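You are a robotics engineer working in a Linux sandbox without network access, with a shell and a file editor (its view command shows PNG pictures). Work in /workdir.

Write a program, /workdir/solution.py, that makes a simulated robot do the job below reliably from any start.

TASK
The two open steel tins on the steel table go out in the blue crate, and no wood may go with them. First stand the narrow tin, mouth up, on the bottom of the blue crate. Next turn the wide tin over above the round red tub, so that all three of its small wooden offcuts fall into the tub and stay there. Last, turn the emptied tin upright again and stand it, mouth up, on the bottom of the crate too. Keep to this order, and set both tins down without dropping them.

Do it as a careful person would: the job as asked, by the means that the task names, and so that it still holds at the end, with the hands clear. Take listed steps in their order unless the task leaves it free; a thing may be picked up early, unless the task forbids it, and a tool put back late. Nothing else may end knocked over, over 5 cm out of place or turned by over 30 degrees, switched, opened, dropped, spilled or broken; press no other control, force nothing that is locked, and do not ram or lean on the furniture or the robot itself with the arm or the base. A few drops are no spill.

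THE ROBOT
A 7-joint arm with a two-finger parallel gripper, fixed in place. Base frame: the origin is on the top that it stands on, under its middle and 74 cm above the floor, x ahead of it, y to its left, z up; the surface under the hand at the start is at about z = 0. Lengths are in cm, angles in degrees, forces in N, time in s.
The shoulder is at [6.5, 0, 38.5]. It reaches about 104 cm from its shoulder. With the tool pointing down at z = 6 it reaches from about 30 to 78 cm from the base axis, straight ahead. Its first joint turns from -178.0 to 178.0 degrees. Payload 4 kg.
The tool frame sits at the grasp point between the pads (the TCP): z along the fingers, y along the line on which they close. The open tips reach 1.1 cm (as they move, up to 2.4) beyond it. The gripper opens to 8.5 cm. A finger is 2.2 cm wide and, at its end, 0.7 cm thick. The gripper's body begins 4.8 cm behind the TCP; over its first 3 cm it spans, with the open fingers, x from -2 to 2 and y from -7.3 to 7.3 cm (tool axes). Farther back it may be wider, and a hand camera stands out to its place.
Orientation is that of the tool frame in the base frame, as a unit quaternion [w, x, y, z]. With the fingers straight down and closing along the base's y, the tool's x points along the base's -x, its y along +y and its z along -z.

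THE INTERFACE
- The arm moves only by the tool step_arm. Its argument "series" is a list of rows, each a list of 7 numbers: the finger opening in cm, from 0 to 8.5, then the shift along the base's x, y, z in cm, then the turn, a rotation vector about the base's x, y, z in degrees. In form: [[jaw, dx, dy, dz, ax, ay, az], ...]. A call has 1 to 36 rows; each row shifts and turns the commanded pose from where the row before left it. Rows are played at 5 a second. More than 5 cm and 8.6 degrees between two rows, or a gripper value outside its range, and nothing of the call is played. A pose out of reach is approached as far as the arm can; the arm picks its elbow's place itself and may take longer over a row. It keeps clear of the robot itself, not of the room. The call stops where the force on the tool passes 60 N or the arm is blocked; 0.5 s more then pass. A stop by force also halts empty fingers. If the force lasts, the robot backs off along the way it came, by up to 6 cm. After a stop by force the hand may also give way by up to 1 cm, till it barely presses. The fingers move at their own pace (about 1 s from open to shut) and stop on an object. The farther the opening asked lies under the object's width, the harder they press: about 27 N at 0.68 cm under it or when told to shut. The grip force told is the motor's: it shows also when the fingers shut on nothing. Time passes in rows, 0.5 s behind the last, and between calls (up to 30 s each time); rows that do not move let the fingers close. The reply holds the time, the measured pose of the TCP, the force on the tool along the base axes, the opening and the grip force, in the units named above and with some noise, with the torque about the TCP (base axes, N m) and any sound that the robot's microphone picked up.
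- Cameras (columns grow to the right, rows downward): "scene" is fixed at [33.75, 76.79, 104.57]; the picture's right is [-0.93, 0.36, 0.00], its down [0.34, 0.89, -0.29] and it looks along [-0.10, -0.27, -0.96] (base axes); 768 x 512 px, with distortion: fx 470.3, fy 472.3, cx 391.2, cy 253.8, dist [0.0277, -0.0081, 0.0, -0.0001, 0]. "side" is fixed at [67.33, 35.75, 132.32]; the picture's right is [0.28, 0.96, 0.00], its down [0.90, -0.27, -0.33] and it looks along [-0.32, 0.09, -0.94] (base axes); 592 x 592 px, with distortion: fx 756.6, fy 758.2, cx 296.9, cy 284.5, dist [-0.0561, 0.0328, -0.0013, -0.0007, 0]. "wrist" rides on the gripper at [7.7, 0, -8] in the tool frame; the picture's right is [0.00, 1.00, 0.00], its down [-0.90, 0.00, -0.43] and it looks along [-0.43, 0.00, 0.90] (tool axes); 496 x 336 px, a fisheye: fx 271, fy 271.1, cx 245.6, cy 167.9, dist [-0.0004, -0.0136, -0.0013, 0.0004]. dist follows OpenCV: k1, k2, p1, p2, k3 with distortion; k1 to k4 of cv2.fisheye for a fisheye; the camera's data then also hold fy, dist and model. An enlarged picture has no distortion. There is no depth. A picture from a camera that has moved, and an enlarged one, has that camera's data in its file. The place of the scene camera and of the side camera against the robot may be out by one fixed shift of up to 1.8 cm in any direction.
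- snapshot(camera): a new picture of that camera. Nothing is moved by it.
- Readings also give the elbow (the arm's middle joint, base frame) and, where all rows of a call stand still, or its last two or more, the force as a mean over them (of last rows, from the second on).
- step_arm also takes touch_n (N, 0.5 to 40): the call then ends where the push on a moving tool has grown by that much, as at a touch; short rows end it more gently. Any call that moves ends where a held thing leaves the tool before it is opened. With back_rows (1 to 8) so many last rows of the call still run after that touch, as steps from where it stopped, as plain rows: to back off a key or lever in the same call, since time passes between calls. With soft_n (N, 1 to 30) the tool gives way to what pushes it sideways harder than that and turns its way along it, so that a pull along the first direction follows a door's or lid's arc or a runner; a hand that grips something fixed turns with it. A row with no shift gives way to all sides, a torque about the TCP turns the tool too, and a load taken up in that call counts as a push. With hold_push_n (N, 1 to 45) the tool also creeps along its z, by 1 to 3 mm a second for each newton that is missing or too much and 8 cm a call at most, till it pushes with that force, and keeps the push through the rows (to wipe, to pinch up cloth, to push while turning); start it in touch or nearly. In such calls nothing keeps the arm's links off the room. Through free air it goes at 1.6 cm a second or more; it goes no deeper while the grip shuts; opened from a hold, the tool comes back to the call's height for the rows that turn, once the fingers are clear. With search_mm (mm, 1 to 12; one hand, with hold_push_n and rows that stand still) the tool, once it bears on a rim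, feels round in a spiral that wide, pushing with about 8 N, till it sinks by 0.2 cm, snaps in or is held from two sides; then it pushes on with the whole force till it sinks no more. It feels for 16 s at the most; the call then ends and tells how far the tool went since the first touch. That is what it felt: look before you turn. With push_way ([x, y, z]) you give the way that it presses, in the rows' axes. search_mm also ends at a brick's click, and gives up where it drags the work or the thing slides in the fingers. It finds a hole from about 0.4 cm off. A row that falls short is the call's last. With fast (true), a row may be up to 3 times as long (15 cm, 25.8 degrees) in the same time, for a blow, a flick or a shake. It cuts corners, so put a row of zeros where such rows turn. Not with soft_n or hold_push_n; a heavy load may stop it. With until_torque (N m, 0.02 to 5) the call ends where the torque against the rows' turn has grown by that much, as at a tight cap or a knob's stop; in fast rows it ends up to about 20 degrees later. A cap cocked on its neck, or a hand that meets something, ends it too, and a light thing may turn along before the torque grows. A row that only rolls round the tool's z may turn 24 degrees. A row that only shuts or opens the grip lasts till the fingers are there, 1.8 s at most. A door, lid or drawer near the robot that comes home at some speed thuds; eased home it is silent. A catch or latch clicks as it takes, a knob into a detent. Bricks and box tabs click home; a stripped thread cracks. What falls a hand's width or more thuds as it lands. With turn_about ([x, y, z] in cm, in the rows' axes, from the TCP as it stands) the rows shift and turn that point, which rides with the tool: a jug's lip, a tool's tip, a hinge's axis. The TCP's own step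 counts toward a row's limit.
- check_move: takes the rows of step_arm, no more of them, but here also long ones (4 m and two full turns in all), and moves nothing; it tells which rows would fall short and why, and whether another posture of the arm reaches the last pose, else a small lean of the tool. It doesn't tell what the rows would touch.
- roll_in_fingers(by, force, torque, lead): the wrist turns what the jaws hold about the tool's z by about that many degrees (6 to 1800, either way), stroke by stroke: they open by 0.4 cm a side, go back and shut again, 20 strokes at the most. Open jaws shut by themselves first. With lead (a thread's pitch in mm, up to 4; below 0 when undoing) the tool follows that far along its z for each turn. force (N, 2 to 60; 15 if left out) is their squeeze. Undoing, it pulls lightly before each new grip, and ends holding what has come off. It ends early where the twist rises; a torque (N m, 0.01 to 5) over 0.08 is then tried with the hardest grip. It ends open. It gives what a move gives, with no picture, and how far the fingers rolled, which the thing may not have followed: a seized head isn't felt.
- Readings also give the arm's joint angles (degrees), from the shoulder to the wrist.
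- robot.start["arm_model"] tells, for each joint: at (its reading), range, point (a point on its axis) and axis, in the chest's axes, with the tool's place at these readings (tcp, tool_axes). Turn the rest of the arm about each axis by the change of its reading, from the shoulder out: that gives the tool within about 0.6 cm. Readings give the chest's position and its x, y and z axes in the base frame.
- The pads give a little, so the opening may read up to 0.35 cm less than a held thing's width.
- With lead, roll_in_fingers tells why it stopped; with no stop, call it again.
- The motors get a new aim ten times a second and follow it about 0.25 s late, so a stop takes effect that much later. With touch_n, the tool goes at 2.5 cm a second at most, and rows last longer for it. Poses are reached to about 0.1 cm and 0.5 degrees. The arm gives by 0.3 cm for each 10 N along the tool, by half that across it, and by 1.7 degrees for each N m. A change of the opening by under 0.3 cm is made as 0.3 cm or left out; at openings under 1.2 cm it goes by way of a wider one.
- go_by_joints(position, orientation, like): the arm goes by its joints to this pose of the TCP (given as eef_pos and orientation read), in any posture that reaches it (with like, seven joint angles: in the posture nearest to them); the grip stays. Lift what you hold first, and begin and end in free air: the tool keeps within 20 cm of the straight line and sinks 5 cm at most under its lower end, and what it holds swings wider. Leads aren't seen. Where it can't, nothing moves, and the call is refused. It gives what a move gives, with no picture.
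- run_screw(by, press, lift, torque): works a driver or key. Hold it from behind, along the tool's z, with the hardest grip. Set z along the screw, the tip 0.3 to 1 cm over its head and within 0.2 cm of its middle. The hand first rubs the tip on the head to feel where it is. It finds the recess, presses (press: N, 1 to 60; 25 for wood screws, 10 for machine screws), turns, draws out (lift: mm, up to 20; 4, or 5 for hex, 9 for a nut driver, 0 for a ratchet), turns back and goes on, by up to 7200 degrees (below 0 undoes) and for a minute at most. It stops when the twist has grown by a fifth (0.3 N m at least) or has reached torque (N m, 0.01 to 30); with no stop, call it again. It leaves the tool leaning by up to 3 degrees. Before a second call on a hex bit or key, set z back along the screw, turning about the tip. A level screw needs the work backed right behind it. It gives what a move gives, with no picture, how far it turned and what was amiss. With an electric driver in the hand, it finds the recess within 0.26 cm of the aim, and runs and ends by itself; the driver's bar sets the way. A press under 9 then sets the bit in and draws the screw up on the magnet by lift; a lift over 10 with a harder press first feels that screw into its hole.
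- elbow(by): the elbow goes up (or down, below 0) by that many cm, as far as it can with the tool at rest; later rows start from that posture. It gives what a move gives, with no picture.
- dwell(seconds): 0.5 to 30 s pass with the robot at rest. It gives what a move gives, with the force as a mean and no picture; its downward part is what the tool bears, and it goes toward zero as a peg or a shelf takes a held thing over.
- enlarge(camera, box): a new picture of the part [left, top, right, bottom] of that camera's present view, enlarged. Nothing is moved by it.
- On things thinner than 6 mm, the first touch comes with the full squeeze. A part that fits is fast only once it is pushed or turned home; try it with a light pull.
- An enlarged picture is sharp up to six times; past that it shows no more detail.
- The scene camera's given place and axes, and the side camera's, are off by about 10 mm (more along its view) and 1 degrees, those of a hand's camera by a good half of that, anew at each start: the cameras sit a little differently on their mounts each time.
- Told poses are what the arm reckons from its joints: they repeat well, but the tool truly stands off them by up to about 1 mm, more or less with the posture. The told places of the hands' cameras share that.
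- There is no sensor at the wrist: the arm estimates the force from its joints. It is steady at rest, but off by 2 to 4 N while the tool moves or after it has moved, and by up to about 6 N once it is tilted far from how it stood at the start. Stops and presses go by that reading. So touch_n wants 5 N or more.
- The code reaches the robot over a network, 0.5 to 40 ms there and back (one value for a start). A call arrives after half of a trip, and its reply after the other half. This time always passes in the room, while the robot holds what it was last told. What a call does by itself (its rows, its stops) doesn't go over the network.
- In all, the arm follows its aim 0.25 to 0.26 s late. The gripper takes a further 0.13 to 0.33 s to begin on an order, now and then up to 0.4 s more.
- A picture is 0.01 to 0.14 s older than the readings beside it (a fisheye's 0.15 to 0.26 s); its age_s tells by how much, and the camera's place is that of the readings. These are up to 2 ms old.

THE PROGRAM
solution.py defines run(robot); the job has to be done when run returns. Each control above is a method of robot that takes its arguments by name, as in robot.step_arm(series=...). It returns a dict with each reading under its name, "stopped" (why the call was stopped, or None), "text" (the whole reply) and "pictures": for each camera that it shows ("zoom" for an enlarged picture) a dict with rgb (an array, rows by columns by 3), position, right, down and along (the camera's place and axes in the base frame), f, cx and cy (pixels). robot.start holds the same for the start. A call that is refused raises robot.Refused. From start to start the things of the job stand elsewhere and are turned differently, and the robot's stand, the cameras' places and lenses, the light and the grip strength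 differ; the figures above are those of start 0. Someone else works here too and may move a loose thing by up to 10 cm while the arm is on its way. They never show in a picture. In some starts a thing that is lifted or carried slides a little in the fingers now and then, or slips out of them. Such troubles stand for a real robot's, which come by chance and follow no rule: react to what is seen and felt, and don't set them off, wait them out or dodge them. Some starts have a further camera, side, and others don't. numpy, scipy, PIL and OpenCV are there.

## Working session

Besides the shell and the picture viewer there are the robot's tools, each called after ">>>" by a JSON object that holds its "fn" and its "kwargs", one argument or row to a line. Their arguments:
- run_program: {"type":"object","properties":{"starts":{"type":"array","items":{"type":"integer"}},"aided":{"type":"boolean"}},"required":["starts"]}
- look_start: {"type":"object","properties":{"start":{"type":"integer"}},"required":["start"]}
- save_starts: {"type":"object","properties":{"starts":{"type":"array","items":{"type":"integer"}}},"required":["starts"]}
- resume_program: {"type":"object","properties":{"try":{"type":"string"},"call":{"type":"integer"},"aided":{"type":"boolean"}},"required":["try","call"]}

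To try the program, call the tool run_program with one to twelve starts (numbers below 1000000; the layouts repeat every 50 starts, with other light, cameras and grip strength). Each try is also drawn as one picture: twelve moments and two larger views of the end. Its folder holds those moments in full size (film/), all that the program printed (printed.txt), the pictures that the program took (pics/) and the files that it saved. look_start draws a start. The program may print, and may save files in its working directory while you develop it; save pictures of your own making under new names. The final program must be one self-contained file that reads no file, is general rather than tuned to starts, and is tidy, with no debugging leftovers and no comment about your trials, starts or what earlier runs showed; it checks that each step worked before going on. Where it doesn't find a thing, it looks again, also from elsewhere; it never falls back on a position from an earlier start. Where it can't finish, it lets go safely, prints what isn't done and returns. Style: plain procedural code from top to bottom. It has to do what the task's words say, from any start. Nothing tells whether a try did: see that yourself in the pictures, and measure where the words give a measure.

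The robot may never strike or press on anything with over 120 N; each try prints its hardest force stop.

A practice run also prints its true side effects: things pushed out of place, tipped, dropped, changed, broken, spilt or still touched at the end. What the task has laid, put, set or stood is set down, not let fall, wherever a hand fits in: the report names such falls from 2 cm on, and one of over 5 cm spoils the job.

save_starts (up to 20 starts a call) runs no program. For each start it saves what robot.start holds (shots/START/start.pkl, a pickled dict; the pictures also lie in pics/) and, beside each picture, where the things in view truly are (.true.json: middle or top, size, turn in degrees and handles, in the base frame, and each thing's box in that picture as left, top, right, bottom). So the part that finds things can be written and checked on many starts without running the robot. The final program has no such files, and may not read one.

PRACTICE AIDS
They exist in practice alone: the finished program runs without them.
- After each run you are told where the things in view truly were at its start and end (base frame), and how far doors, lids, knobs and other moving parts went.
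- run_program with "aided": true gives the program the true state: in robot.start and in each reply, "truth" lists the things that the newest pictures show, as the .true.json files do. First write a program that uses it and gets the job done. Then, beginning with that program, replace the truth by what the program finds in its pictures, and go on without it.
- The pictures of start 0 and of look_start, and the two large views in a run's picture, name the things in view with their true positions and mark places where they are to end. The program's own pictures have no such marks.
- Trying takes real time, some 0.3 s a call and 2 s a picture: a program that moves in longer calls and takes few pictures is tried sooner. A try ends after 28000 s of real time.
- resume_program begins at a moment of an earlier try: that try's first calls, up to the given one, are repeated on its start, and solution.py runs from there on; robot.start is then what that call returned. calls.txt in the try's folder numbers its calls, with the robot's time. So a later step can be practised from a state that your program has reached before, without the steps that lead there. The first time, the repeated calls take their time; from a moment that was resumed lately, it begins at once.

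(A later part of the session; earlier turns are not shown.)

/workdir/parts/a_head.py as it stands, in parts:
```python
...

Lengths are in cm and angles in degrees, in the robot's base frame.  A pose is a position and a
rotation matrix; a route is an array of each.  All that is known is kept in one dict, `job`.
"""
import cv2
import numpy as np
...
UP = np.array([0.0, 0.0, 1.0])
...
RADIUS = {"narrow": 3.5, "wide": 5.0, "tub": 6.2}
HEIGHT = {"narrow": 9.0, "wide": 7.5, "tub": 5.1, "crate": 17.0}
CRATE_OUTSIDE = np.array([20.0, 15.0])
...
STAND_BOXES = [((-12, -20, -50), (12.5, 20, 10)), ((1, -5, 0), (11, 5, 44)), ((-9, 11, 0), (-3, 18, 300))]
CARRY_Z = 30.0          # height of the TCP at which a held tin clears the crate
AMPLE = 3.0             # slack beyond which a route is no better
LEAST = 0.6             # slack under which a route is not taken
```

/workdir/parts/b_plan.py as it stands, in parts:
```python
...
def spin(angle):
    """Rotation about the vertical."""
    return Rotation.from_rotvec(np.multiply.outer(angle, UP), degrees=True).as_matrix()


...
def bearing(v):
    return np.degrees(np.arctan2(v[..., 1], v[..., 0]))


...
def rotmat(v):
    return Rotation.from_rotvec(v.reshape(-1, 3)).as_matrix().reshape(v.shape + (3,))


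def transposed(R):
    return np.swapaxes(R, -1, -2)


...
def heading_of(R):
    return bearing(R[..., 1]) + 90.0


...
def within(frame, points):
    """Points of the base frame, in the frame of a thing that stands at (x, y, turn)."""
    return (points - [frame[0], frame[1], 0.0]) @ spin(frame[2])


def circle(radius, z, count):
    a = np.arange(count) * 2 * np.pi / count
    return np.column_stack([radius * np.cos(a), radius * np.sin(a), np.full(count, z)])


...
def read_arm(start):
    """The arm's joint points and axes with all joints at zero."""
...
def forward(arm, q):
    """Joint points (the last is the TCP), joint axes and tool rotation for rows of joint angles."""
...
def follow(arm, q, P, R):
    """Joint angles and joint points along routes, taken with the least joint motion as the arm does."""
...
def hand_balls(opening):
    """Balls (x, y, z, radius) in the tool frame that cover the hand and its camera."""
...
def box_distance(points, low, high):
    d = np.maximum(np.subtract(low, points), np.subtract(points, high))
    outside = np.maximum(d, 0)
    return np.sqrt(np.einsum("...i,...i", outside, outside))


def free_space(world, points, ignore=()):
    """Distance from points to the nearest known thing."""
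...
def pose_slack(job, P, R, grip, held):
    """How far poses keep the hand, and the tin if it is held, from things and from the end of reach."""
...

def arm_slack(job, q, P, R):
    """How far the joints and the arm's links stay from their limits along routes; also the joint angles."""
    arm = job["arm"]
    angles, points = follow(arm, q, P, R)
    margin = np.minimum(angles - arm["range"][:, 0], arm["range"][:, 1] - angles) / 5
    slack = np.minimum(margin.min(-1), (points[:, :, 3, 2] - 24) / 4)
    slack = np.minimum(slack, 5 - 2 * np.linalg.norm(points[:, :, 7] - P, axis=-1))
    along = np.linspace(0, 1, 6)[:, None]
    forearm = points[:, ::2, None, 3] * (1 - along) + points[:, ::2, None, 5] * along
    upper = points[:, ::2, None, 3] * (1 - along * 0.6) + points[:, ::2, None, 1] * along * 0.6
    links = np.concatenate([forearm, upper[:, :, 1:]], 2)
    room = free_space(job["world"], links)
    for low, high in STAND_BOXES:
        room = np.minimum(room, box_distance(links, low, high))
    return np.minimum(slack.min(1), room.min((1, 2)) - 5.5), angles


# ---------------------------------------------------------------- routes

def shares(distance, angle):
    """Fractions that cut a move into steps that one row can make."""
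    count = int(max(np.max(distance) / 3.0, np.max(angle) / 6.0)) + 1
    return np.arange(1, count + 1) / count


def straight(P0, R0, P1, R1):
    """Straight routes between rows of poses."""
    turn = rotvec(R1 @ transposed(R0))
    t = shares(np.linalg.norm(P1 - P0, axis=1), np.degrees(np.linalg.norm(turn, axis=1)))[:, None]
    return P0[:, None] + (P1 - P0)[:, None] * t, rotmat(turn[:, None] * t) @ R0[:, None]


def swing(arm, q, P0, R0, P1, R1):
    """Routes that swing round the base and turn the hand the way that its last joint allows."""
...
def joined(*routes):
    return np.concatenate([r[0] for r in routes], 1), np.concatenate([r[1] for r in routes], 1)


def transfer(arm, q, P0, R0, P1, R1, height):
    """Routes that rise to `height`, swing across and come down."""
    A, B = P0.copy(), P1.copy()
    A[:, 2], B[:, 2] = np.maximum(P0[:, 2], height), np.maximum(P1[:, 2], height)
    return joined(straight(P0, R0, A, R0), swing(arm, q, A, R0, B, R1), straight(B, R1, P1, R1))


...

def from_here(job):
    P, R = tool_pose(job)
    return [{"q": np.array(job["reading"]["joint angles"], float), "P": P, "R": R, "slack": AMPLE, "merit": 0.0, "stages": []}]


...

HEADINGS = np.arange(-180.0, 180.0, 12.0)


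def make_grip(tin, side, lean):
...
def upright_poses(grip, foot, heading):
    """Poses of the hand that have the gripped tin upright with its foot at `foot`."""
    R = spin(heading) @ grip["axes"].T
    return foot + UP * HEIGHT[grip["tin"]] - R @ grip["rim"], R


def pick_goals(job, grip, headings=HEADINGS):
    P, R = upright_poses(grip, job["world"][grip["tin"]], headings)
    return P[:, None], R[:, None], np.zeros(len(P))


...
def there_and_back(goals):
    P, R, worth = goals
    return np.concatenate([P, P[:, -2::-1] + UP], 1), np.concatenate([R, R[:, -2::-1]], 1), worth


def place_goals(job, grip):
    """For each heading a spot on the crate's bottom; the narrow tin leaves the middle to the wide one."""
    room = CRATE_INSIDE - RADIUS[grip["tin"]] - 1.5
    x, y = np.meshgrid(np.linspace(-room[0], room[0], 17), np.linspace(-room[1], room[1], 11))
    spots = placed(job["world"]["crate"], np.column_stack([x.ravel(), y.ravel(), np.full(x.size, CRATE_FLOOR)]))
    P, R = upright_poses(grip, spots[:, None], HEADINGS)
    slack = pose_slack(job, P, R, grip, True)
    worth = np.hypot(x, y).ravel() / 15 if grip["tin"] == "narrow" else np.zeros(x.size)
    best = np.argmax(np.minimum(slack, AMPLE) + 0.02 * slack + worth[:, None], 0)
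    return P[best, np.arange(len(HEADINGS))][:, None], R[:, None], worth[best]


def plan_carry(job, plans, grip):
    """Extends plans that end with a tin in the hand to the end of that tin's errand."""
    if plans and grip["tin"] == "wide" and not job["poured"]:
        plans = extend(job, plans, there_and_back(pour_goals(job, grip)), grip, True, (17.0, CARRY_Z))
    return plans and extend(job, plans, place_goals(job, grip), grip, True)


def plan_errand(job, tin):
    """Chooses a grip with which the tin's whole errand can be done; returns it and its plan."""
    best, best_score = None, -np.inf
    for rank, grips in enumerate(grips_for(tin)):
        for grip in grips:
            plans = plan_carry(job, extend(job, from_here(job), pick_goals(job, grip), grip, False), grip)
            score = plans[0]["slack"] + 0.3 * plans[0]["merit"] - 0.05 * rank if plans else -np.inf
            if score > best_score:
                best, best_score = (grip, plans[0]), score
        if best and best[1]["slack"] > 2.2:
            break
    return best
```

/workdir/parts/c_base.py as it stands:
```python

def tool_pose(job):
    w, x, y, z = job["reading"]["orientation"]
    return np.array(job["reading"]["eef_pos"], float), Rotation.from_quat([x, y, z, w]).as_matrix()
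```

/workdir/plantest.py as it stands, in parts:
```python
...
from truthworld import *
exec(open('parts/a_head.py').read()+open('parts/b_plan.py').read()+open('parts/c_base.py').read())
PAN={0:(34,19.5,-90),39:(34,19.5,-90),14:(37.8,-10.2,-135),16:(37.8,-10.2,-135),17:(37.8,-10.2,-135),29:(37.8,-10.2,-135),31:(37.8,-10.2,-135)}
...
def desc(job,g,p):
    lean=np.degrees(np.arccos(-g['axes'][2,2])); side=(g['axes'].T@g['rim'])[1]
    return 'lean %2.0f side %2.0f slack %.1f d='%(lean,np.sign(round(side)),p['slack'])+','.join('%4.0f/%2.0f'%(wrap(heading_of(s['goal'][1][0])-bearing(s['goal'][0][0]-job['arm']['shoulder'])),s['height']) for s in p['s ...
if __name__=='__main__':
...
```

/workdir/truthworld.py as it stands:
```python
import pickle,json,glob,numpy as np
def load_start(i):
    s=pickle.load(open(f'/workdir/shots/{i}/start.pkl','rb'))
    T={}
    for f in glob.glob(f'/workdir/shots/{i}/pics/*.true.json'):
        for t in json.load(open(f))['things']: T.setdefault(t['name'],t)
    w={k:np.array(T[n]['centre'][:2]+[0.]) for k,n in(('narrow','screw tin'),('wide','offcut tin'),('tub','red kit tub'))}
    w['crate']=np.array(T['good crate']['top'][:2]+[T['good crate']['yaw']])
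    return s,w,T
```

```bash
cd /workdir; python3 - <<'E'
s=open('parts/b_plan.py').read()
a=s.index('def arm_slack'); b=s.index('# ---------------------------------------------------------------- routes')
s=s[:a]+'''def arm_slack(job, q, P, R):
    """How far the joints and the arm's links stay from their limits along routes; also the joint angles."""
    arm = job["arm"]
    angles, points = follow(arm, q, P, R)
    margin = np.minimum(angles - arm["range"][:, 0], arm["range"][:, 1] - angles).min(-1)
    slack = np.minimum(np.minimum(margin, angles[..., 1] + 10) / 5, (points[:, :, 3, 2] - 24) / 4)
    slack = np.minimum(slack, 5 - 2 * np.linalg.norm(points[:, :, 7] - P, axis=-1))
    elbow, wrist, shoulder = (points[:, ::2, None, j] for j in (3, 5, 1))
    along = np.linspace(0, 1, 5)[:, None]
    links = np.concatenate([elbow + (wrist - elbow) * along, elbow + (shoulder - elbow) * along[1:] * 0.6], 2)
    room = free_space(job["world"], links)
    for low, high in STAND_BOXES:
        room = np.minimum(room, box_distance(links, low, high))
    slack[:, ::2] = np.minimum(slack[:, ::2], room.min(2) - 5.5)
    return slack, angles


def least_slack(slack):
    """The least slack along routes.  A tight spot at the start is forgiven while the route leaves it."""
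    first = slack[:, :2].min(1, keepdims=True)
    leaving = (slack > first - 0.3) & (np.arange(slack.shape[1]) < 10)
    return np.where(leaving, AMPLE, slack).min(1)


'''+s[b:]
a=s.index('def transfer'); b=s.index('def from_here')
s=s[:a]+'''def transfer(arm, q, P0, R0, P1, R1):
    """Routes that rise to the height of their goals and swing across to them."""
    above = np.column_stack([P0[:, :2], np.maximum(P0[:, 2], P1[:, 2])])
    return joined(straight(P0, R0, above, R0), swing(arm, q, above, R0, P1, R1))


def extend(job, plans, goals, grip, held):
    """Extends plans by one more stage and keeps the best few that differ.

    `goals` are alternative routes (P, R, worth) for the stage; each is reached by a transfer.
    """
    GP, GR, worth = goals
    own = np.minimum(pose_slack(job, GP[:, ::-2], GR[:, ::-2], grip, held).min(1), AMPLE)
    usable = [g for g in np.argsort(-(own + worth), kind="stable")[:80] if own[g] > LEAST]
    if not plans or not usable:
        return []
    i, g = (a.ravel() for a in np.meshgrid(np.arange(len(plans)), usable))
    q, P0, R0, slack, merit = (np.array([plan[key] for plan in plans])[i] for key in ("q", "P", "R", "slack", "merit"))
    way = transfer(job["arm"], q, P0, R0, GP[g, 0], GR[g, 0])
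    P, R = joined(way, (GP[g, 1:], GR[g, 1:])) if GP.shape[1] > 1 else way
    along, angles = arm_slack(job, q, P, R)
    steps = way[0].shape[1]
    along[:, :steps] = np.minimum(along[:, :steps], pose_slack(job, *way, grip, held))
    slack = np.minimum(np.minimum(slack, own[g]), least_slack(along))
    merit = merit + worth[g] - np.linalg.norm(np.diff(angles, axis=1), axis=2).sum(1) / 1000
    kept = []
    for n in np.argsort(-(slack + merit)):
        alike = any(np.linalg.norm(angles[n, -1] - plan["q"]) < 30 for plan in kept)
        if slack[n] > LEAST and not alike and len(kept) < 4:
            kept.append({"q": angles[n, -1], "P": P[n, -1], "R": R[n, -1], "slack": slack[n], "merit": merit[n],
                         "stages": plans[i[n]]["stages"] + [(GP[g[n]], GR[g[n]])]})
    return kept


'''+s[b:]
a=s.index('def pick_goals'); b=s.index('def place_goals')
s=s[:a]+'''def descents(P, R):
    """Routes straight down to poses from the carrying height."""
    above = np.column_stack([P[:, :2], np.full(len(P), CARRY_Z)])
    return joined((above[:, None], R[:, None]), straight(above, R, P, R))


def pick_goals(job, grip, headings=HEADINGS):
    return *descents(*upright_poses(grip, job["world"][grip["tin"]], headings)), np.zeros(len(headings))


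def pour_route(grip, slant, twist, start_z):
    """A route that rolls the tin over, the pinched wall upward and the lowest lip just above a tub at the origin.

    `slant` is how far round the tin the pinch stays from the side when the offcuts slide out, and
    `twist` how far the hand's heading is from its final one at the start.
    """
    t = np.radians(POUR_TILTS)[:, None]
    side = np.sign((grip["axes"].T @ grip["rim"])[1])
    high = np.radians(np.interp(POUR_TILTS, [0, 40, 95, 150], [80, 80, slant, 0.6 * slant]))
    rising = np.column_stack([-np.cos(high), -side * np.sin(high), np.zeros(len(t))])
    tin = rotmat(np.cross(rising, UP) * t)
    tin = spin(np.interp(POUR_TILTS, [0, 90], [twist, 0]) - bearing(tin @ grip["axes"][2])) @ tin
    R = tin @ grip["axes"].T
    lip = R @ grip["rim"] - RADIUS["wide"] * np.einsum("kij,kj->ki", tin, rising)
    outward = np.einsum("kij,kj->ki", tin, UP * np.sin(t) - rising * np.cos(t))
    P = outward * np.interp(POUR_TILTS, [0, 80], [3, -2.5])[:, None] - lip
    P[:, 2] += HEIGHT["tub"] + 1.6 + HEIGHT["wide"] * np.maximum(np.cos(t[:, 0]), 0)
    balls = hand_balls(grip["open"])
    centres = P[:, None] + balls[:, :3] @ transposed(R)
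    over_tub = np.hypot(centres[..., 0], centres[..., 1]) < RADIUS["tub"] + balls[:, 3] + 2
    lift = (balls[:, 3] + 2.6 + HEIGHT["tub"] * over_tub - centres[..., 2]).max(1)
    P[:, 2] += np.maximum.accumulate(np.maximum(lift, 0))
    P[:, 2] = np.maximum(P[:, 2], np.interp(POUR_TILTS, [0, 45, 90], [start_z, start_z, 10]))
    return P, R, lift[np.searchsorted(POUR_TILTS, 120)]


def pour_goals(job, grip):
    """Ways to turn the tin over above the tub and upright again."""
    goals = []
    turns = spin(HEADINGS)[:, None]
    for slant, twist, start_z in itertools.product((40, 20, 65), (0, -40, 40), (17.0, CARRY_Z)):
        P, R, lift = pour_route(grip, slant, twist, start_z)
        P, R = np.concatenate([P, P[-2::-1] + UP]), np.concatenate([R, R[-2::-1]])
        worth = -0.3 * max(lift, 0) - abs(slant - 40) / 100 - abs(twist) / 400 - start_z / 200
        goals.append((job["world"]["tub"] + (turns @ P[..., None])[..., 0], turns @ R, np.full(len(HEADINGS), worth)))
    return [np.concatenate(part) for part in zip(*goals)]


'''+s[b:]
s=s.replace('''return P[best, np.arange(len(HEADINGS))][:, None], R[:, None], worth[best]''','''return *descents(P[best, np.arange(len(HEADINGS))], R), worth[best]''')
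s=s.replace('''there_and_back(pour_goals(job, grip)), grip, True, (17.0, CARRY_Z))''','''pour_goals(job, grip), grip, True)''')
s=s.replace('''HEADINGS = np.arange(-180.0, 180.0, 12.0)
''','''HEADINGS = np.arange(-180.0, 180.0, 12.0)
POUR_TILTS = np.arange(0.0, 151.0, 5.0)
''')
s=s.replace('''best[1]["slack"] > 2.2''','''best[1]["slack"] > 2.0''')
open('parts/b_plan.py','w').write(s)
s=open('parts/a_head.py').read().replace('import cv2','import itertools\n\nimport cv2'); open('parts/a_head.py','w').write(s)
s=open('plantest.py').read().replace("heading_of(s['goal'][1][0])-bearing(s['goal'][0][0]-job['arm']['shoulder'])),s['height'])","heading_of(s[1][0])-bearing(s[0][0]-job['arm']['shoulder'])),s[0][0,2])"); open('plantest.py','w').write(s)
E
export OMP_NUM_THREADS=1 OPENBLAS_NUM_THREADS=1; (python3 plantest.py $(seq 0 19) > /tmp/p1.txt 2>&1 & python3 plantest.py $(seq 20 39) > /tmp/p2.txt 2>&1; wait); cat /tmp/p1.txt /tmp/p2.txt | cut -c1-130
```

```text
 0 | lean 15 side  0 slack 3.0 d= -33/30, -31/30 0.1s | lean 28 side -1 slack 1.3 d=  68/30,  51/17,  45/30 3.3s [ 64.  73.  -6.  
 1 | lean 35 side  0 slack 3.0 d=   4/30, 104/30 0.1s | lean 34 side -1 slack 1.9 d= -72/30,  50/30,  70/30 1.5s [ -5.  62. -36. 1
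 2 | lean 35 side  0 slack 2.6 d= -16/30, -25/30 0.1s | lean 40 side -1 slack 2.1 d=  14/30,  63/17,  76/30 0.7s [ 10.  72. -53. 1
 3 | lean 10 side  1 slack 2.2 d=  16/30,  74/30 0.1s | lean 40 side -1 slack 2.1 d=  73/30,  64/17,  66/30 0.7s [  7.  70. -45.  
 4 | lean 25 side  1 slack 3.0 d=  19/30,  48/30 0.3s | lean 40 side -1 slack 2.0 d=  58/30, -35/30, -33/30 0.6s [ 84.  61.  37. 1
 5 | lean 35 side  0 slack 2.6 d=  18/30,  96/30 0.1s | lean 40 side -1 slack 2.1 d=  26/30, 103/17,  70/30 0.6s [ 17.  64. -23.  
 6 | lean 25 side  0 slack 3.0 d=  27/30,  73/30 0.1s | lean 40 side -1 slack 2.1 d=  51/30,  58/17,  59/30 0.6s [  6.  70. -44.  
 7 | lean 45 side  1 slack 3.0 d=   1/30,  47/30 0.2s | lean 40 side -1 slack 2.1 d=  36/30, 109/17,  91/30 0.6s [  5.  76. -41.  
 8 | lean 45 side  1 slack 2.7 d=   3/30, 125/30 0.3s | lean 40 side -1 slack 2.1 d= 113/30, 102/17,  82/30 0.7s [ 18.  67. -23.  
 9 | lean 35 side  0 slack 2.8 d=  -2/30, 123/30 0.0s | lean 40 side -1 slack 2.1 d= 110/30,  56/17,  70/30 0.5s [ 16.  65. -25.  
10 NONE [ 16.  65. -25.  85. -29.  38. 117.]
11 | lean 25 side  0 slack 2.4 d=  41/30,  73/30 0.1s | lean 40 side -1 slack 2.1 d=  44/30,  61/17,  59/30 0.6s [ 15.  64. -26.  
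12 | lean 25 side  0 slack 2.6 d=  30/30,  78/30 0.1s | lean 40 side -1 slack 2.1 d=  28/30,  32/17,  79/30 0.5s [  1.  58. -20. 1
13 | lean 25 side  0 slack 2.4 d=  -4/30,   4/30 0.1s | lean 40 side  1 slack 2.1 d=  88/30, -46/17, -70/30 0.7s [  74.   57.    9
14 | lean 15 side  0 slack 3.0 d= 127/30,  71/30 0.1s | lean 40 side  1 slack 2.1 d= 130/30,  -6/30,   2/30 1.0s [ 31.  75.  25.  
15 | lean 45 side  0 slack 2.6 d= -23/30, -98/30 0.1s | lean 46 side  1 slack 2.0 d= -21/30,  80/17,  92/30 1.8s [ 18.  62. -12.  
16 | lean 15 side  0 slack 3.0 d=  55/30,  -3/30 0.1s | lean 34 side  1 slack 2.1 d=  85/30,  17/30,  -9/30 2.0s [ 35.  80.  45.  
17 | lean 25 side  0 slack 3.0 d= -86/30, -36/30 0.2s | lean 40 side  1 slack 2.1 d= -95/30, -70/17, -18/30 1.0s [ 26.  78.   8.  
18 | lean 25 side  1 slack 3.0 d=  -1/30,  28/30 0.3s | lean 46 side -1 slack 2.1 d=  67/30,  49/17,  56/30 1.6s [-17.  72. -47. 1
19 | lean 15 side  0 slack 3.0 d=  52/30,  41/30 0.1s | lean 40 side -1 slack 2.1 d= -62/30,  -4/17, -51/30 0.6s [ 82.  63.  45. 1
20 | lean 35 side  1 slack 2.6 d=  40/30, 112/30 0.1s | lean 40 side -1 slack 2.1 d=  51/30,  59/17,  74/30 0.6s [ 14.  61. -17.  
21 | lean 35 side  0 slack 2.9 d=  31/30,  51/30 0.1s | lean 40 side  1 slack 2.1 d= -51/30,  15/17,  64/30 0.6s [-26.  74. -57. 1
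22 | lean 52 side  0 slack 1.7 d=  15/30,  63/30 0.1s | lean 46 side -1 slack 1.2 d=  79/30,  74/30,  73/30 1.7s [ -2.  65. -21.  
23 | lean 35 side  0 slack 2.6 d=   9/30,  96/30 0.1s | lean 40 side -1 slack 2.1 d=  57/30,  56/17,  70/30 0.6s [ 19.  63. -18.  
24 | lean 15 side  0 slack 3.0 d= -47/30, -10/30 0.1s | lean 40 side  1 slack 2.1 d= -43/30, 100/17, 111/30 0.7s [ 63.  62. -15.  
25 | lean 25 side  0 slack 2.4 d= -13/30, -73/30 0.1s | lean 46 side  1 slack 2.0 d= -37/30,  24/17,  19/30 1.3s [ 30.  56.   2. 1
26 | lean 25 side  0 slack 3.0 d=  -3/30,  73/30 0.1s | lean 34 side -1 slack 2.1 d=  86/30, -37/30, -89/30 0.9s [ 77.  69.  51.  
27 | lean 35 side  0 slack 2.5 d= -24/30, -18/30 0.1s | lean 40 side -1 slack 2.0 d= -44/30,  99/17,  83/30 0.7s [-14.  80. -64. 1
28 | lean 25 side  0 slack 3.0 d=  23/30, 139/30 0.1s | lean 40 side -1 slack 2.1 d= 107/30, 130/17,  93/30 0.8s [  8.  73. -52.  
29 | lean 15 side  0 slack 3.0 d=-113/30, -37/30 0.1s | lean 40 side  1 slack 2.1 d=-104/30, -52/30, -19/30 1.0s [ 25.  72.   2.  
30 | lean 35 side  0 slack 2.8 d=   6/30,  96/30 0.1s | lean 40 side  1 slack 2.1 d=  32/30,  -2/17,  50/30 0.6s [ 15.  64. -25.  
31 | lean 25 side  0 slack 2.4 d=   1/30, -12/30 0.2s | lean 40 side -1 slack 2.1 d=  33/30,  79/30,  51/30 1.0s [ -9.  84. -55.  
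32 | lean 35 side  0 slack 2.6 d=  -3/30,  96/30 0.0s | lean 40 side -1 slack 2.1 d=  14/30, 113/17,  83/30 0.6s [ 16.  69. -28.  
33 | lean 45 side  0 slack 2.6 d=  -5/30, 101/30 0.1s | lean 40 side -1 slack 2.1 d=  58/30,  42/17,  58/30 0.6s [  4.  67. -41.  
34 | lean 25 side  0 slack 2.5 d=  26/30,  62/30 0.1s | lean 40 side -1 slack 2.1 d= -45/30,  86/30,  82/30 0.7s [-15.  74. -57. 1
35 | lean 15 side  0 slack 2.0 d=   2/30,   3/30 0.1s | lean 40 side  1 slack 1.8 d= -21/30,  25/17,  42/30 1.7s [ -2.  61. -34. 1
36 | lean 45 side  0 slack 3.0 d=  14/30,  54/30 0.1s | lean 40 side -1 slack 2.1 d= 105/30,  -8/30, -71/30 0.6s [ 90.  65.  45. 1
37 | lean 35 side  0 slack 2.4 d=  22/30,  69/30 0.1s | lean 40 side -1 slack 2.1 d=  34/30,  94/30,  81/30 0.6s [  5.  61. -17.  
38 | lean 15 side  0 slack 2.8 d= -57/30,-102/30 0.1s | lean 40 side -1 slack 2.1 d= -64/30,  86/30, 102/30 0.7s [ -9.  60. -22. 1
39 | lean 45 side  1 slack 2.4 d= 118/30,  20/30 1.2s | lean 40 side -1 slack 2.1 d=  88/30,  78/17,   3/30 0.9s [ 75.  82.  26.  
```

```bash
cd /workdir; cat > parts/d_see.py <<'E'

# ---------------------------------------------------------------- pictures

def project(view, fix, points):
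    """Pixels of points; `fix` is the shift and turn of the camera against its told place."""
    axes = view["axes"] @ Rotation.from_rotvec(fix[3:], degrees=True).as_matrix()
    x, y, z = np.moveaxis((points - view["position"] - view["axes"] @ fix[:3]) @ axes, -1, 0)
    k, r = view["dist"], np.hypot(x, y) + 1e-9
    angle = np.minimum(np.arctan2(r, z), 1.3)
    if view["model"] == "fisheye":
        scale = angle * np.polyval([k[3], k[2], k[1], k[0], 1], angle ** 2) / r
        u, v = x * scale, y * scale
    else:
        t = np.tan(np.minimum(angle, 0.95))
        a, b, radial = x * t / r, y * t / r, np.polyval([k[4], k[1], k[0], 1], t * t)
        u = a * radial + 2 * k[2] * a * b + k[3] * (t * t + 2 * a * a)
        v = b * radial + 2 * k[3] * a * b + k[2] * (t * t + 2 * b * b)
    return np.stack([view["cx"] + view["f"] * u, view["cy"] + view["fy"] * v], -1)


def sample(image, pixels):
    """Values of an image at pixels; NaN outside it."""
    flat = pixels.reshape(-1, 2).astype(np.float32)
    padded = np.resize(flat, (len(flat) // 1000 + 1, 1000, 2))
    values = cv2.remap(image, padded, None, cv2.INTER_LINEAR, borderValue=np.nan)
    return values.ravel()[:len(flat)].reshape(pixels.shape[:-1])


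def hidden_by_robot(job, view):
    """The pixels of a picture that the hand and the arm cover."""
    fix, (P, R) = job["fix"][view["camera"]], tool_pose(job)
    balls = hand_balls(max(job["reading"]["opening"], 0.0))
    if view["camera"] == "wrist":
        balls = balls[balls[:, 2] > -6.9]
        balls = np.column_stack([P + balls[:, :3] @ R.T, balls[:, 3] + 0.15])
    else:
        joints = forward(job["arm"], np.array([job["reading"]["joint angles"]], float))[0][0]
        links = np.vstack([np.linspace(joints[a], joints[b], 12) for a, b in ((0, 1), (1, 3), (3, 5))])
        balls = np.vstack([np.column_stack([P + balls[:, :3] @ R.T, balls[:, 3] + 1]), np.column_stack([links, np.full(len(links), 5.0)])])
    mask = np.zeros(view["rgb"].shape[:2], np.uint8)
    shell = np.vstack([circle(np.cos(a), np.sin(a), 10) for a in (-1.2, -0.6, 0, 0.6, 1.2)])
    for pixels in project(view, fix, balls[:, None, :3] + balls[:, None, 3:] * shell):
        cv2.fillConvexPoly(mask, cv2.convexHull(pixels.astype(np.int32)), 1)
    return mask > 0


def make_view(job, camera, picture):
    """A picture with the colour measures that tell the things apart; NaN where the robot is in the way."""
    view = dict(picture, camera=camera, axes=np.column_stack([picture[key] for key in ("right", "down", "along")]))
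    rgb = cv2.GaussianBlur(picture["rgb"].astype(np.float32), (0, 0), 0.7)
    rgb[hidden_by_robot(job, view)] = np.nan
    r, g, b = np.moveaxis(rgb, -1, 0)
    total = r + g + b + 30
    view.update(dark=-np.log(total), red=(r - np.maximum(g, b)) / total, blue=(b - np.maximum(r, 0.9 * g)) / total,
                green=(g - np.maximum(r, b)) / total, warm=(np.minimum(r, 1.15 * g) - b) / total)
    return view


# ---------------------------------------------------------------- finding things

# For each thing: the measure that drops across its outline, and by how much at least.
EDGES = {"narrow": ("dark", 0.6), "wide": ("dark", 0.2), "tub": ("red", 0.15), "crate": ("blue", 0.07)}


def outline(name, pose, eye):
    """Points on a thing's outline as seen from `eye`, and their outward directions, in its own frame."""
    if name == "crate":
        t = np.linspace(-0.85, 0.85, 14)
        normals = np.repeat([[1.0, 0, 0], [-1, 0, 0], [0, 1, 0], [0, -1, 0]], len(t), 0)
        points = (normals + np.tile(t, 4)[:, None] * np.cross(UP, normals)) * np.append(CRATE_OUTSIDE, 0)
        facing = np.sum((within(pose, eye) - points) * normals, 1) > 0.05 * eye[2]
        return points + np.where(facing[:, None], -0.8 * normals, UP * (HEIGHT[name] - 0.4)), normals
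    normals = circle(1.0, 0.0, 48)
    if name == "tub":
        normals = normals[normals @ (eye - pose) < RADIUS[name] + 0.2 * eye[2]]
    return normals * (RADIUS[name] - (0.05 if name == "tub" else 0.15)) + UP * HEIGHT[name], normals


def in_base(name, poses, points):
    """Points of a thing's own frame for rows of its poses: (x, y, turn) of the crate, (x, y, z) of the others."""
    poses = np.asarray(poses)[..., None, :]
    if name == "crate":
        return points @ transposed(spin(poses[..., 0, 2])) + poses * [1, 1, 0]
    return points + poses


def match(view, fix, name, poses, gap):
    """For rows of poses: how well the thing's outline shows there (0 to 1), and what part of it is in view."""
    measure, drop = EDGES[name]
    points, normals = outline(name, poses[len(poses) // 2], view["position"])
    inner, outer = (sample(view[measure], project(view, fix, in_base(name, poses, points + s * normals))) for s in (-gap, gap))
    step = np.clip((inner - outer) / drop, -1, 1)
    seen = np.isfinite(step).mean(1)
    return np.nansum(step, 1) / len(points) / np.maximum(seen, 0.55), seen


def grid_round(name, pose, span, step, turn_span):
    shifts = np.arange(-int(span / step), int(span / step) + 1) * step
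    turns = np.arange(-int(turn_span / 3 / step), int(turn_span / 3 / step) + 1) * 3 * step if name == "crate" else [0.0]
    return pose + np.stack(np.meshgrid(shifts, shifts, turns), -1).reshape(-1, 3)


def trace(view, fix, name, pose, width):
    """Where the outline truly runs near its expected place: its points, their pixels and the pixel normals."""
    measure, drop = EDGES[name]
    points, normals = outline(name, pose, view["position"])
    at, out, ahead = (project(view, fix, in_base(name, pose, points + d)) for d in (0, width * normals, 0.1 * np.cross(UP, normals)))
    across = (ahead - at)[:, ::-1] * [1, -1]
    across /= np.linalg.norm(across, axis=1, keepdims=True) + 1e-9
    reach = np.sum((out - at) * across, 1)
    offsets = (np.sign(reach) * np.maximum(np.abs(reach), 2.0))[:, None] * np.linspace(-1, 1, 41)
    line = at[:, None] + offsets[..., None] * across[:, None]
    nudge = (np.sign(reach)[:, None] * across)[:, None]
    fall = sample(view[measure], line - nudge) - sample(view[measure], line + nudge)
    best = np.argmax(np.nan_to_num(fall), 1)
    each = np.arange(len(points))
    good = np.isfinite(fall).all(1) & (fall[each, best] > 0.25 * drop) & (best % 40 > 0)
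    return {"name": name, "view": view, "points": points[good], "pixels": line[each, best][good], "across": across[good]}


def misfit(sighting, fix, pose):
    """Distances in pixels between a traced outline and the thing at a pose."""
    pixels = project(sighting["view"], fix, in_base(sighting["name"], pose, sighting["points"]))
    return np.sum((pixels - sighting["pixels"]) * sighting["across"], 1)


def free_part(name):
    """Which of a pose's three numbers are measured."""
    return np.array([1.0, 1.0, 1.0 if name == "crate" else 0.0])


def refine(view, fix, name, pose):
    """Fits a thing's pose to its outline in one picture."""
    for width in (1.6, 0.8, 0.5) if name == "crate" else (0.7, 0.4):
        sighting = trace(view, fix, name, pose, width)
        cost = lambda d: np.concatenate([misfit(sighting, fix, pose + d * free_part(name)), 0.3 * d])
        pose = pose + least_squares(cost, np.zeros(3), loss="cauchy", f_scale=1.0).x * free_part(name)
    score, seen = match(view, fix, name, pose[None], 0.6 if name == "crate" else 0.35)
    tight = np.sum(np.abs(misfit(sighting, fix, pose)) < 1.5) / max(seen[0] * len(outline(name, pose, view["position"])[0]), 1)
    return dict(sighting, pose=pose, score=score[0], seen=seen[0], tight=tight)


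def inside(view, fix, name, pose, measure):
    """A measure's values over the mouth of a tin or of the tub."""
    disc = np.vstack([circle(f * RADIUS[name], HEIGHT[name], int(60 * f)) for f in np.arange(0.1, 0.9, 0.1)])
    values = sample(view[measure], project(view, fix, pose + disc))
    return values[np.isfinite(values)]


def candidates(view, fix, name, pose, span, turn_span, count):
    """The best places for a thing within `span` of a pose, each fitted to the picture."""
    step = {"crate": 1.5, "tub": 0.8}.get(name, 0.4)
    poses = grid_round(name, pose, span, step, turn_span)
    score = np.concatenate([match(view, fix, name, part, step * 1.1)[0] for part in np.array_split(poses, len(poses) // 4000 + 1)])
    found = []
    for _ in range(count):
        best = poses[np.argmax(score)]
        if score.max() > 0.3:
            found.append(refine(view, fix, name, best))
        score[np.linalg.norm((poses - best) * [1, 1, 0.2], axis=1) < 1.5 + step] = -1
    return found

E
cat > seetest.py <<'E'
import sys,time,numpy as np
from truthworld import *
exec(''.join(open('parts/'+f).read() for f in('a_head.py','b_plan.py','c_base.py','d_see.py')))
if __name__=='__main__':
  for i in map(int,sys.argv[1:]):
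    s,w,T=load_start(i)
    job={'arm':read_arm(s),'world':w,'reading':s,'fix':{c:np.zeros(6) for c in s['pictures']}}
    for c,p in s['pictures'].items():
        v=make_view(job,c,p); fix=np.zeros(6); out='%2d %5s'%(i,c)
        for n in('narrow','wide','tub','crate'):
            f=candidates(v,fix,n,w[n],12,30,3)
            f.sort(key=lambda f:-f['score'])
            if not f: out+=' | '+'-'*32; continue
            b=f[0]; d=b['pose']-w[n]
            o=[x['score'] for x in f if np.linalg.norm((x['pose']-b['pose'])[:2])>1.5]
            out+=' | %4.1f %4.1f s%.2f v%.1f t%.2f o%.2f'%(d[0],d[1],b['score'],b['seen'],b['tight'],o[0] if o else 0)+(' %4.1f'%d[2] if n=='crate' else '')
        print(out,flush=True)
E
time python3 seetest.py $(seq 0 13)
```

```text
 0 scene | -0.9 -3.1 s0.98 v1.0 t1.00 o0.33 | -1.0 -2.8 s0.97 v1.0 t1.00 o0.56 | -0.8 -2.2 s1.00 v1.0 t1.00 o0.00 | -0.4 -2.6 s1.00 v1.0 t0.91 o0.00 -0.8
 0 wrist |  1.6 -0.6 s0.93 v1.0 t1.00 o0.37 |  0.7 -0.5 s0.81 v1.0 t0.90 o0.43 |  0.3 -0.0 s1.00 v1.0 t1.00 o0.00 |  0.0  0.2 s0.87 v0.8 t0.67 o0.00 -0.2
 0  side |  0.2 -2.8 s0.89 v1.0 t0.96 o0.36 |  0.1 -3.1 s1.00 v1.0 t0.98 o0.70 |  0.2 -3.3 s1.00 v1.0 t1.00 o0.32 |  0.7 -3.1 s1.00 v1.0 t0.93 o0.76  0.6
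 1 scene |  2.3  1.9 s1.00 v1.0 t1.00 o0.39 |  2.2  1.7 s1.00 v1.0 t0.92 o0.55 |  2.4  1.7 s1.00 v1.0 t1.00 o0.00 |  2.1  0.8 s1.00 v0.7 t0.92 o0.00 -0.1
 1 wrist |  0.6 -0.7 s0.91 v1.0 t1.00 o0.42 |  0.3 -0.7 s0.59 v1.0 t0.73 o0.57 |  0.3 -0.5 s1.00 v0.9 t0.93 o0.34 |  0.5 -0.7 s1.00 v0.6 t1.00 o0.00 -0.3
 1  side |  1.7 -0.4 s1.00 v1.0 t0.75 o0.36 |  2.0 -0.1 s0.59 v1.0 t0.83 o0.53 |  1.6  0.2 s1.00 v1.0 t0.97 o0.00 |  1.8  0.7 s1.00 v1.0 t0.70 o0.55 -1.3
 2 scene |  0.4 -0.0 s0.97 v1.0 t0.92 o0.48 |  0.3  0.1 s0.98 v1.0 t0.83 o0.45 |  0.4  0.5 s1.00 v1.0 t0.95 o0.00 |  0.4  0.1 s1.00 v1.0 t0.96 o0.57  0.0
 2 wrist | -0.8 -0.6 s0.54 v1.0 t0.67 o0.00 | -5.7 -4.0 s0.29 v0.2 t0.78 o0.28 | -0.7  0.9 s0.87 v1.0 t0.75 o0.44 | -0.5 -0.3 s1.00 v0.9 t0.84 o0.00  0.1
 2  side |  1.1 -1.2 s0.97 v1.0 t0.58 o0.46 |  1.7 -0.3 s0.60 v1.0 t0.73 o0.47 |  2.3  0.2 s0.98 v1.0 t0.93 o0.00 |  1.5 -1.2 s0.86 v1.0 t0.61 o0.50  0.5
 3 scene |  1.8 -1.0 s1.00 v1.0 t0.94 o0.47 |  1.8 -1.1 s0.87 v1.0 t0.98 o0.45 |  1.8 -1.2 s1.00 v1.0 t1.00 o0.00 |  1.7 -1.9 s1.00 v1.0 t1.00 o0.74  0.1
 3 wrist | -1.6 -0.1 s0.49 v1.0 t0.52 o0.27 | -1.3  0.2 s0.66 v0.5 t0.64 o0.45 | -1.9  0.5 s0.87 v1.0 t0.73 o0.28 | -0.9 -0.1 s0.71 v0.4 t1.00 o0.49 -0.5
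 3  side |  1.5 -0.2 s0.74 v1.0 t0.85 o0.33 |  1.4 -0.2 s0.76 v1.0 t0.92 o0.52 |  1.5 -0.2 s1.00 v1.0 t1.00 o0.00 |  1.5 -0.3 s0.96 v1.0 t0.84 o0.00 -0.1
 4 scene | -0.3 -0.8 s0.96 v1.0 t0.90 o0.35 | -0.5 -0.9 s1.00 v1.0 t0.79 o0.65 | -0.4 -0.4 s1.00 v1.0 t1.00 o0.00 |  0.1 -0.5 s1.00 v1.0 t0.70 o0.34 -0.4
 4 wrist | -0.4  0.6 s0.69 v1.0 t0.79 o0.37 | -2.5  1.3 s0.35 v0.2 t0.75 o0.26 | -0.1  0.3 s1.00 v1.0 t0.73 o0.27 |  0.3  0.6 s0.65 v0.4 t1.00 o0.40  0.5
 4  side | -0.2 -2.1 s1.00 v1.0 t0.98 o0.43 | -0.3 -2.1 s0.96 v1.0 t1.00 o0.59 | -0.3 -2.0 s1.00 v1.0 t1.00 o0.00 | -0.2 -2.9 s1.00 v1.0 t0.95 o0.00  0.1
 5 scene |  1.1 -0.5 s0.98 v1.0 t0.75 o0.42 |  0.8 -0.7 s0.70 v1.0 t0.58 o0.53 |  1.9  0.2 s1.00 v1.0 t0.91 o0.00 |  1.9 -0.7 s1.00 v1.0 t0.98 o0.53 -0.2
 5 wrist |  1.2 -0.1 s0.81 v1.0 t1.00 o0.00 |  1.3 -0.4 s0.98 v0.8 t0.89 o0.33 |  0.3  0.7 s1.00 v1.0 t0.91 o0.00 |  0.3  0.0 s0.96 v0.9 t0.68 o0.56 -0.6
 5  side |  1.7 -0.0 s0.77 v1.0 t0.58 o0.29 |  1.5  0.2 s0.83 v1.0 t0.73 o0.44 |  2.1  1.3 s0.99 v1.0 t0.75 o0.00 |  1.9  0.5 s1.00 v1.0 t0.84 o0.69 -0.1
 6 scene | -2.5  0.6 s0.93 v1.0 t0.62 o0.00 | -2.2  0.9 s0.57 v1.0 t0.67 o0.27 | -1.9  1.2 s1.00 v1.0 t0.87 o0.00 | -1.5  0.4 s1.00 v1.0 t0.83 o0.32 -0.1
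 6 wrist |  0.2  0.3 s0.67 v1.0 t0.56 o0.00 | -0.4  0.4 s0.68 v1.0 t0.69 o0.40 | -0.2  0.5 s1.00 v1.0 t0.93 o0.00 |  0.2 -0.3 s1.00 v0.7 t0.95 o0.76 -0.1
 6  side | -1.2  1.1 s0.75 v1.0 t0.52 o0.00 | -0.9  1.5 s0.73 v1.0 t0.56 o0.57 | -0.4  1.3 s0.20 v0.1 t1.00 o0.00 | -0.5  0.6 s0.97 v1.0 t0.54 o0.49  0.5
 7 scene | -1.2  0.3 s0.98 v1.0 t0.96 o0.32 | -1.0  0.1 s0.92 v1.0 t0.90 o0.51 | -1.4 -0.3 s1.00 v0.7 t1.00 o0.00 | -1.4  0.1 s0.99 v0.8 t0.35 o0.00  2.9
 7 wrist | -1.0 -0.9 s0.63 v1.0 t0.62 o0.00 | -0.9 -0.5 s0.63 v1.0 t0.58 o0.32 | -0.6  0.3 s0.94 v1.0 t0.69 o0.27 | -0.7 -0.4 s0.97 v0.8 t0.64 o0.81  0.0
 7  side | -1.1 -0.8 s1.00 v1.0 t1.00 o0.31 | -1.1 -0.9 s0.80 v1.0 t0.88 o0.48 | -1.4 -1.1 s0.95 v1.0 t1.00 o0.00 | -1.4 -0.2 s0.96 v1.0 t0.68 o0.00  0.1
 8 scene | -0.7  1.4 s1.00 v1.0 t0.94 o0.45 | -0.6  0.9 s1.00 v1.0 t0.94 o0.39 | -0.3  0.7 s1.00 v1.0 t1.00 o0.00 | -0.5  0.4 s1.00 v0.8 t0.84 o0.78  0.4
 8 wrist | -1.4 -0.8 s0.93 v0.6 t0.96 o0.00 | -0.2 -0.0 s0.57 v1.0 t0.62 o0.55 | -0.1  0.3 s1.00 v1.0 t0.90 o0.34 | -0.5 -0.5 s0.98 v0.6 t0.60 o0.80  0.1
 8  side |  1.6  1.2 s0.96 v1.0 t0.88 o0.38 |  2.2  1.7 s0.68 v1.0 t0.77 o0.54 |  2.7  2.1 s1.00 v1.0 t0.90 o0.33 |  2.1  1.5 s1.00 v1.0 t1.00 o0.67 -0.1
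 9 scene |  1.6  1.1 s1.00 v1.0 t1.00 o0.00 |  0.8  1.0 s0.66 v1.0 t0.96 o0.43 |  0.7  0.7 s1.00 v1.0 t1.00 o0.00 |  0.6  0.7 s1.00 v0.7 t0.72 o0.77 -0.1
 9 wrist |  0.1 -0.1 s0.80 v1.0 t0.96 o0.00 | -0.9  3.0 s0.53 v1.0 t0.38 o0.50 | -0.5  0.8 s0.98 v1.0 t0.78 o0.00 |  0.3  0.1 s0.99 v0.6 t0.89 o0.85 -0.3
 9  side | -2.2  0.9 s0.99 v1.0 t0.79 o0.36 |  0.9  1.0 s0.48 v1.0 t0.38 o0.41 | -2.0  1.3 s1.00 v1.0 t0.97 o0.00 | -1.8  1.0 s1.00 v1.0 t0.74 o0.71 -0.1
10 scene |  0.5 -0.7 s0.99 v1.0 t0.83 o0.40 |  0.5 -0.4 s0.98 v1.0 t0.98 o0.43 |  1.1 -0.3 s1.00 v1.0 t1.00 o0.00 |  1.2 -0.8 s1.00 v1.0 t1.00 o0.66  0.3
10 wrist | -1.6 -2.6 s0.30 v1.0 t0.44 o0.00 | -------------------------------- |  0.2 -0.5 s0.92 v1.0 t0.50 o0.00 | -0.5 -1.1 s0.81 v0.4 t0.92 o0.40 -0.4
10  side |  2.0  0.0 s0.71 v1.0 t0.50 o0.45 |  1.8  0.4 s0.96 v1.0 t0.85 o0.50 |  2.8  0.4 s1.00 v1.0 t0.97 o0.00 |  2.3 -0.1 s0.94 v1.0 t0.48 o0.00  0.9
11 scene | -1.3  0.4 s1.00 v1.0 t1.00 o0.00 | -1.0  0.5 s0.95 v1.0 t0.98 o0.58 | -1.5 -0.0 s1.00 v1.0 t1.00 o0.00 | -1.6 -0.3 s1.00 v0.6 t0.92 o0.84  0.1
11 wrist | -0.8 -0.0 s0.49 v1.0 t0.50 o0.34 | -0.7  0.4 s0.56 v0.9 t0.51 o0.46 | -0.6  0.9 s0.89 v1.0 t0.69 o0.34 |  0.4  0.1 s0.83 v0.9 t0.57 o0.00  0.4
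11  side | -2.0  1.7 s0.88 v1.0 t1.00 o0.21 | -2.0  1.6 s0.87 v1.0 t0.98 o0.55 | -2.1  1.8 s1.00 v1.0 t1.00 o0.00 | -2.2  2.3 s0.93 v1.0 t0.54 o0.64  0.3
12 scene | -2.4  3.6 s0.98 v1.0 t0.83 o0.42 | -3.0  3.7 s0.92 v1.0 t0.67 o0.27 | -3.7  4.4 s0.92 v1.0 t0.54 o0.00 | -2.2  4.5 s0.98 v1.0 t0.79 o0.57 -1.3
12 wrist | -0.8 -0.2 s0.77 v1.0 t0.81 o0.32 | -0.5 -0.1 s0.80 v0.8 t0.82 o0.24 | -------------------------------- | -0.7  0.0 s1.00 v0.9 t0.98 o0.71 -0.6
12  side | -0.8  1.0 s0.98 v1.0 t0.96 o0.30 | -0.8  1.0 s0.87 v1.0 t0.92 o0.47 | -0.9  0.9 s1.00 v1.0 t1.00 o0.00 | -0.9  1.0 s1.00 v0.8 t1.00 o0.69 -0.5
13 scene |  1.4 -1.9 s1.00 v1.0 t1.00 o0.47 |  0.5 -2.5 s0.93 v1.0 t0.92 o0.60 |  1.3 -3.0 s1.00 v1.0 t1.00 o0.00 | -4.7 -2.5 s0.69 v1.0 t0.61 o0.68  0.8
13 wrist |  0.2  1.3 s0.27 v0.2 t0.88 o0.00 | -0.7 -0.8 s0.48 v1.0 t0.67 o0.45 | -1.5 -0.8 s1.00 v1.0 t0.87 o0.34 | -0.7 -0.8 s0.62 v0.4 t0.86 o0.48 -0.2
13  side | -0.9 -2.4 s1.00 v1.0 t0.90 o0.31 | -0.7 -2.6 s0.69 v1.0 t0.62 o0.54 | -0.6 -2.4 s1.00 v1.0 t1.00 o0.00 | -0.6 -3.3 s1.00 v1.0 t0.75 o0.40  0.2
real	0m13.526s
user	0m10.460s
sys	0m1.412s
```

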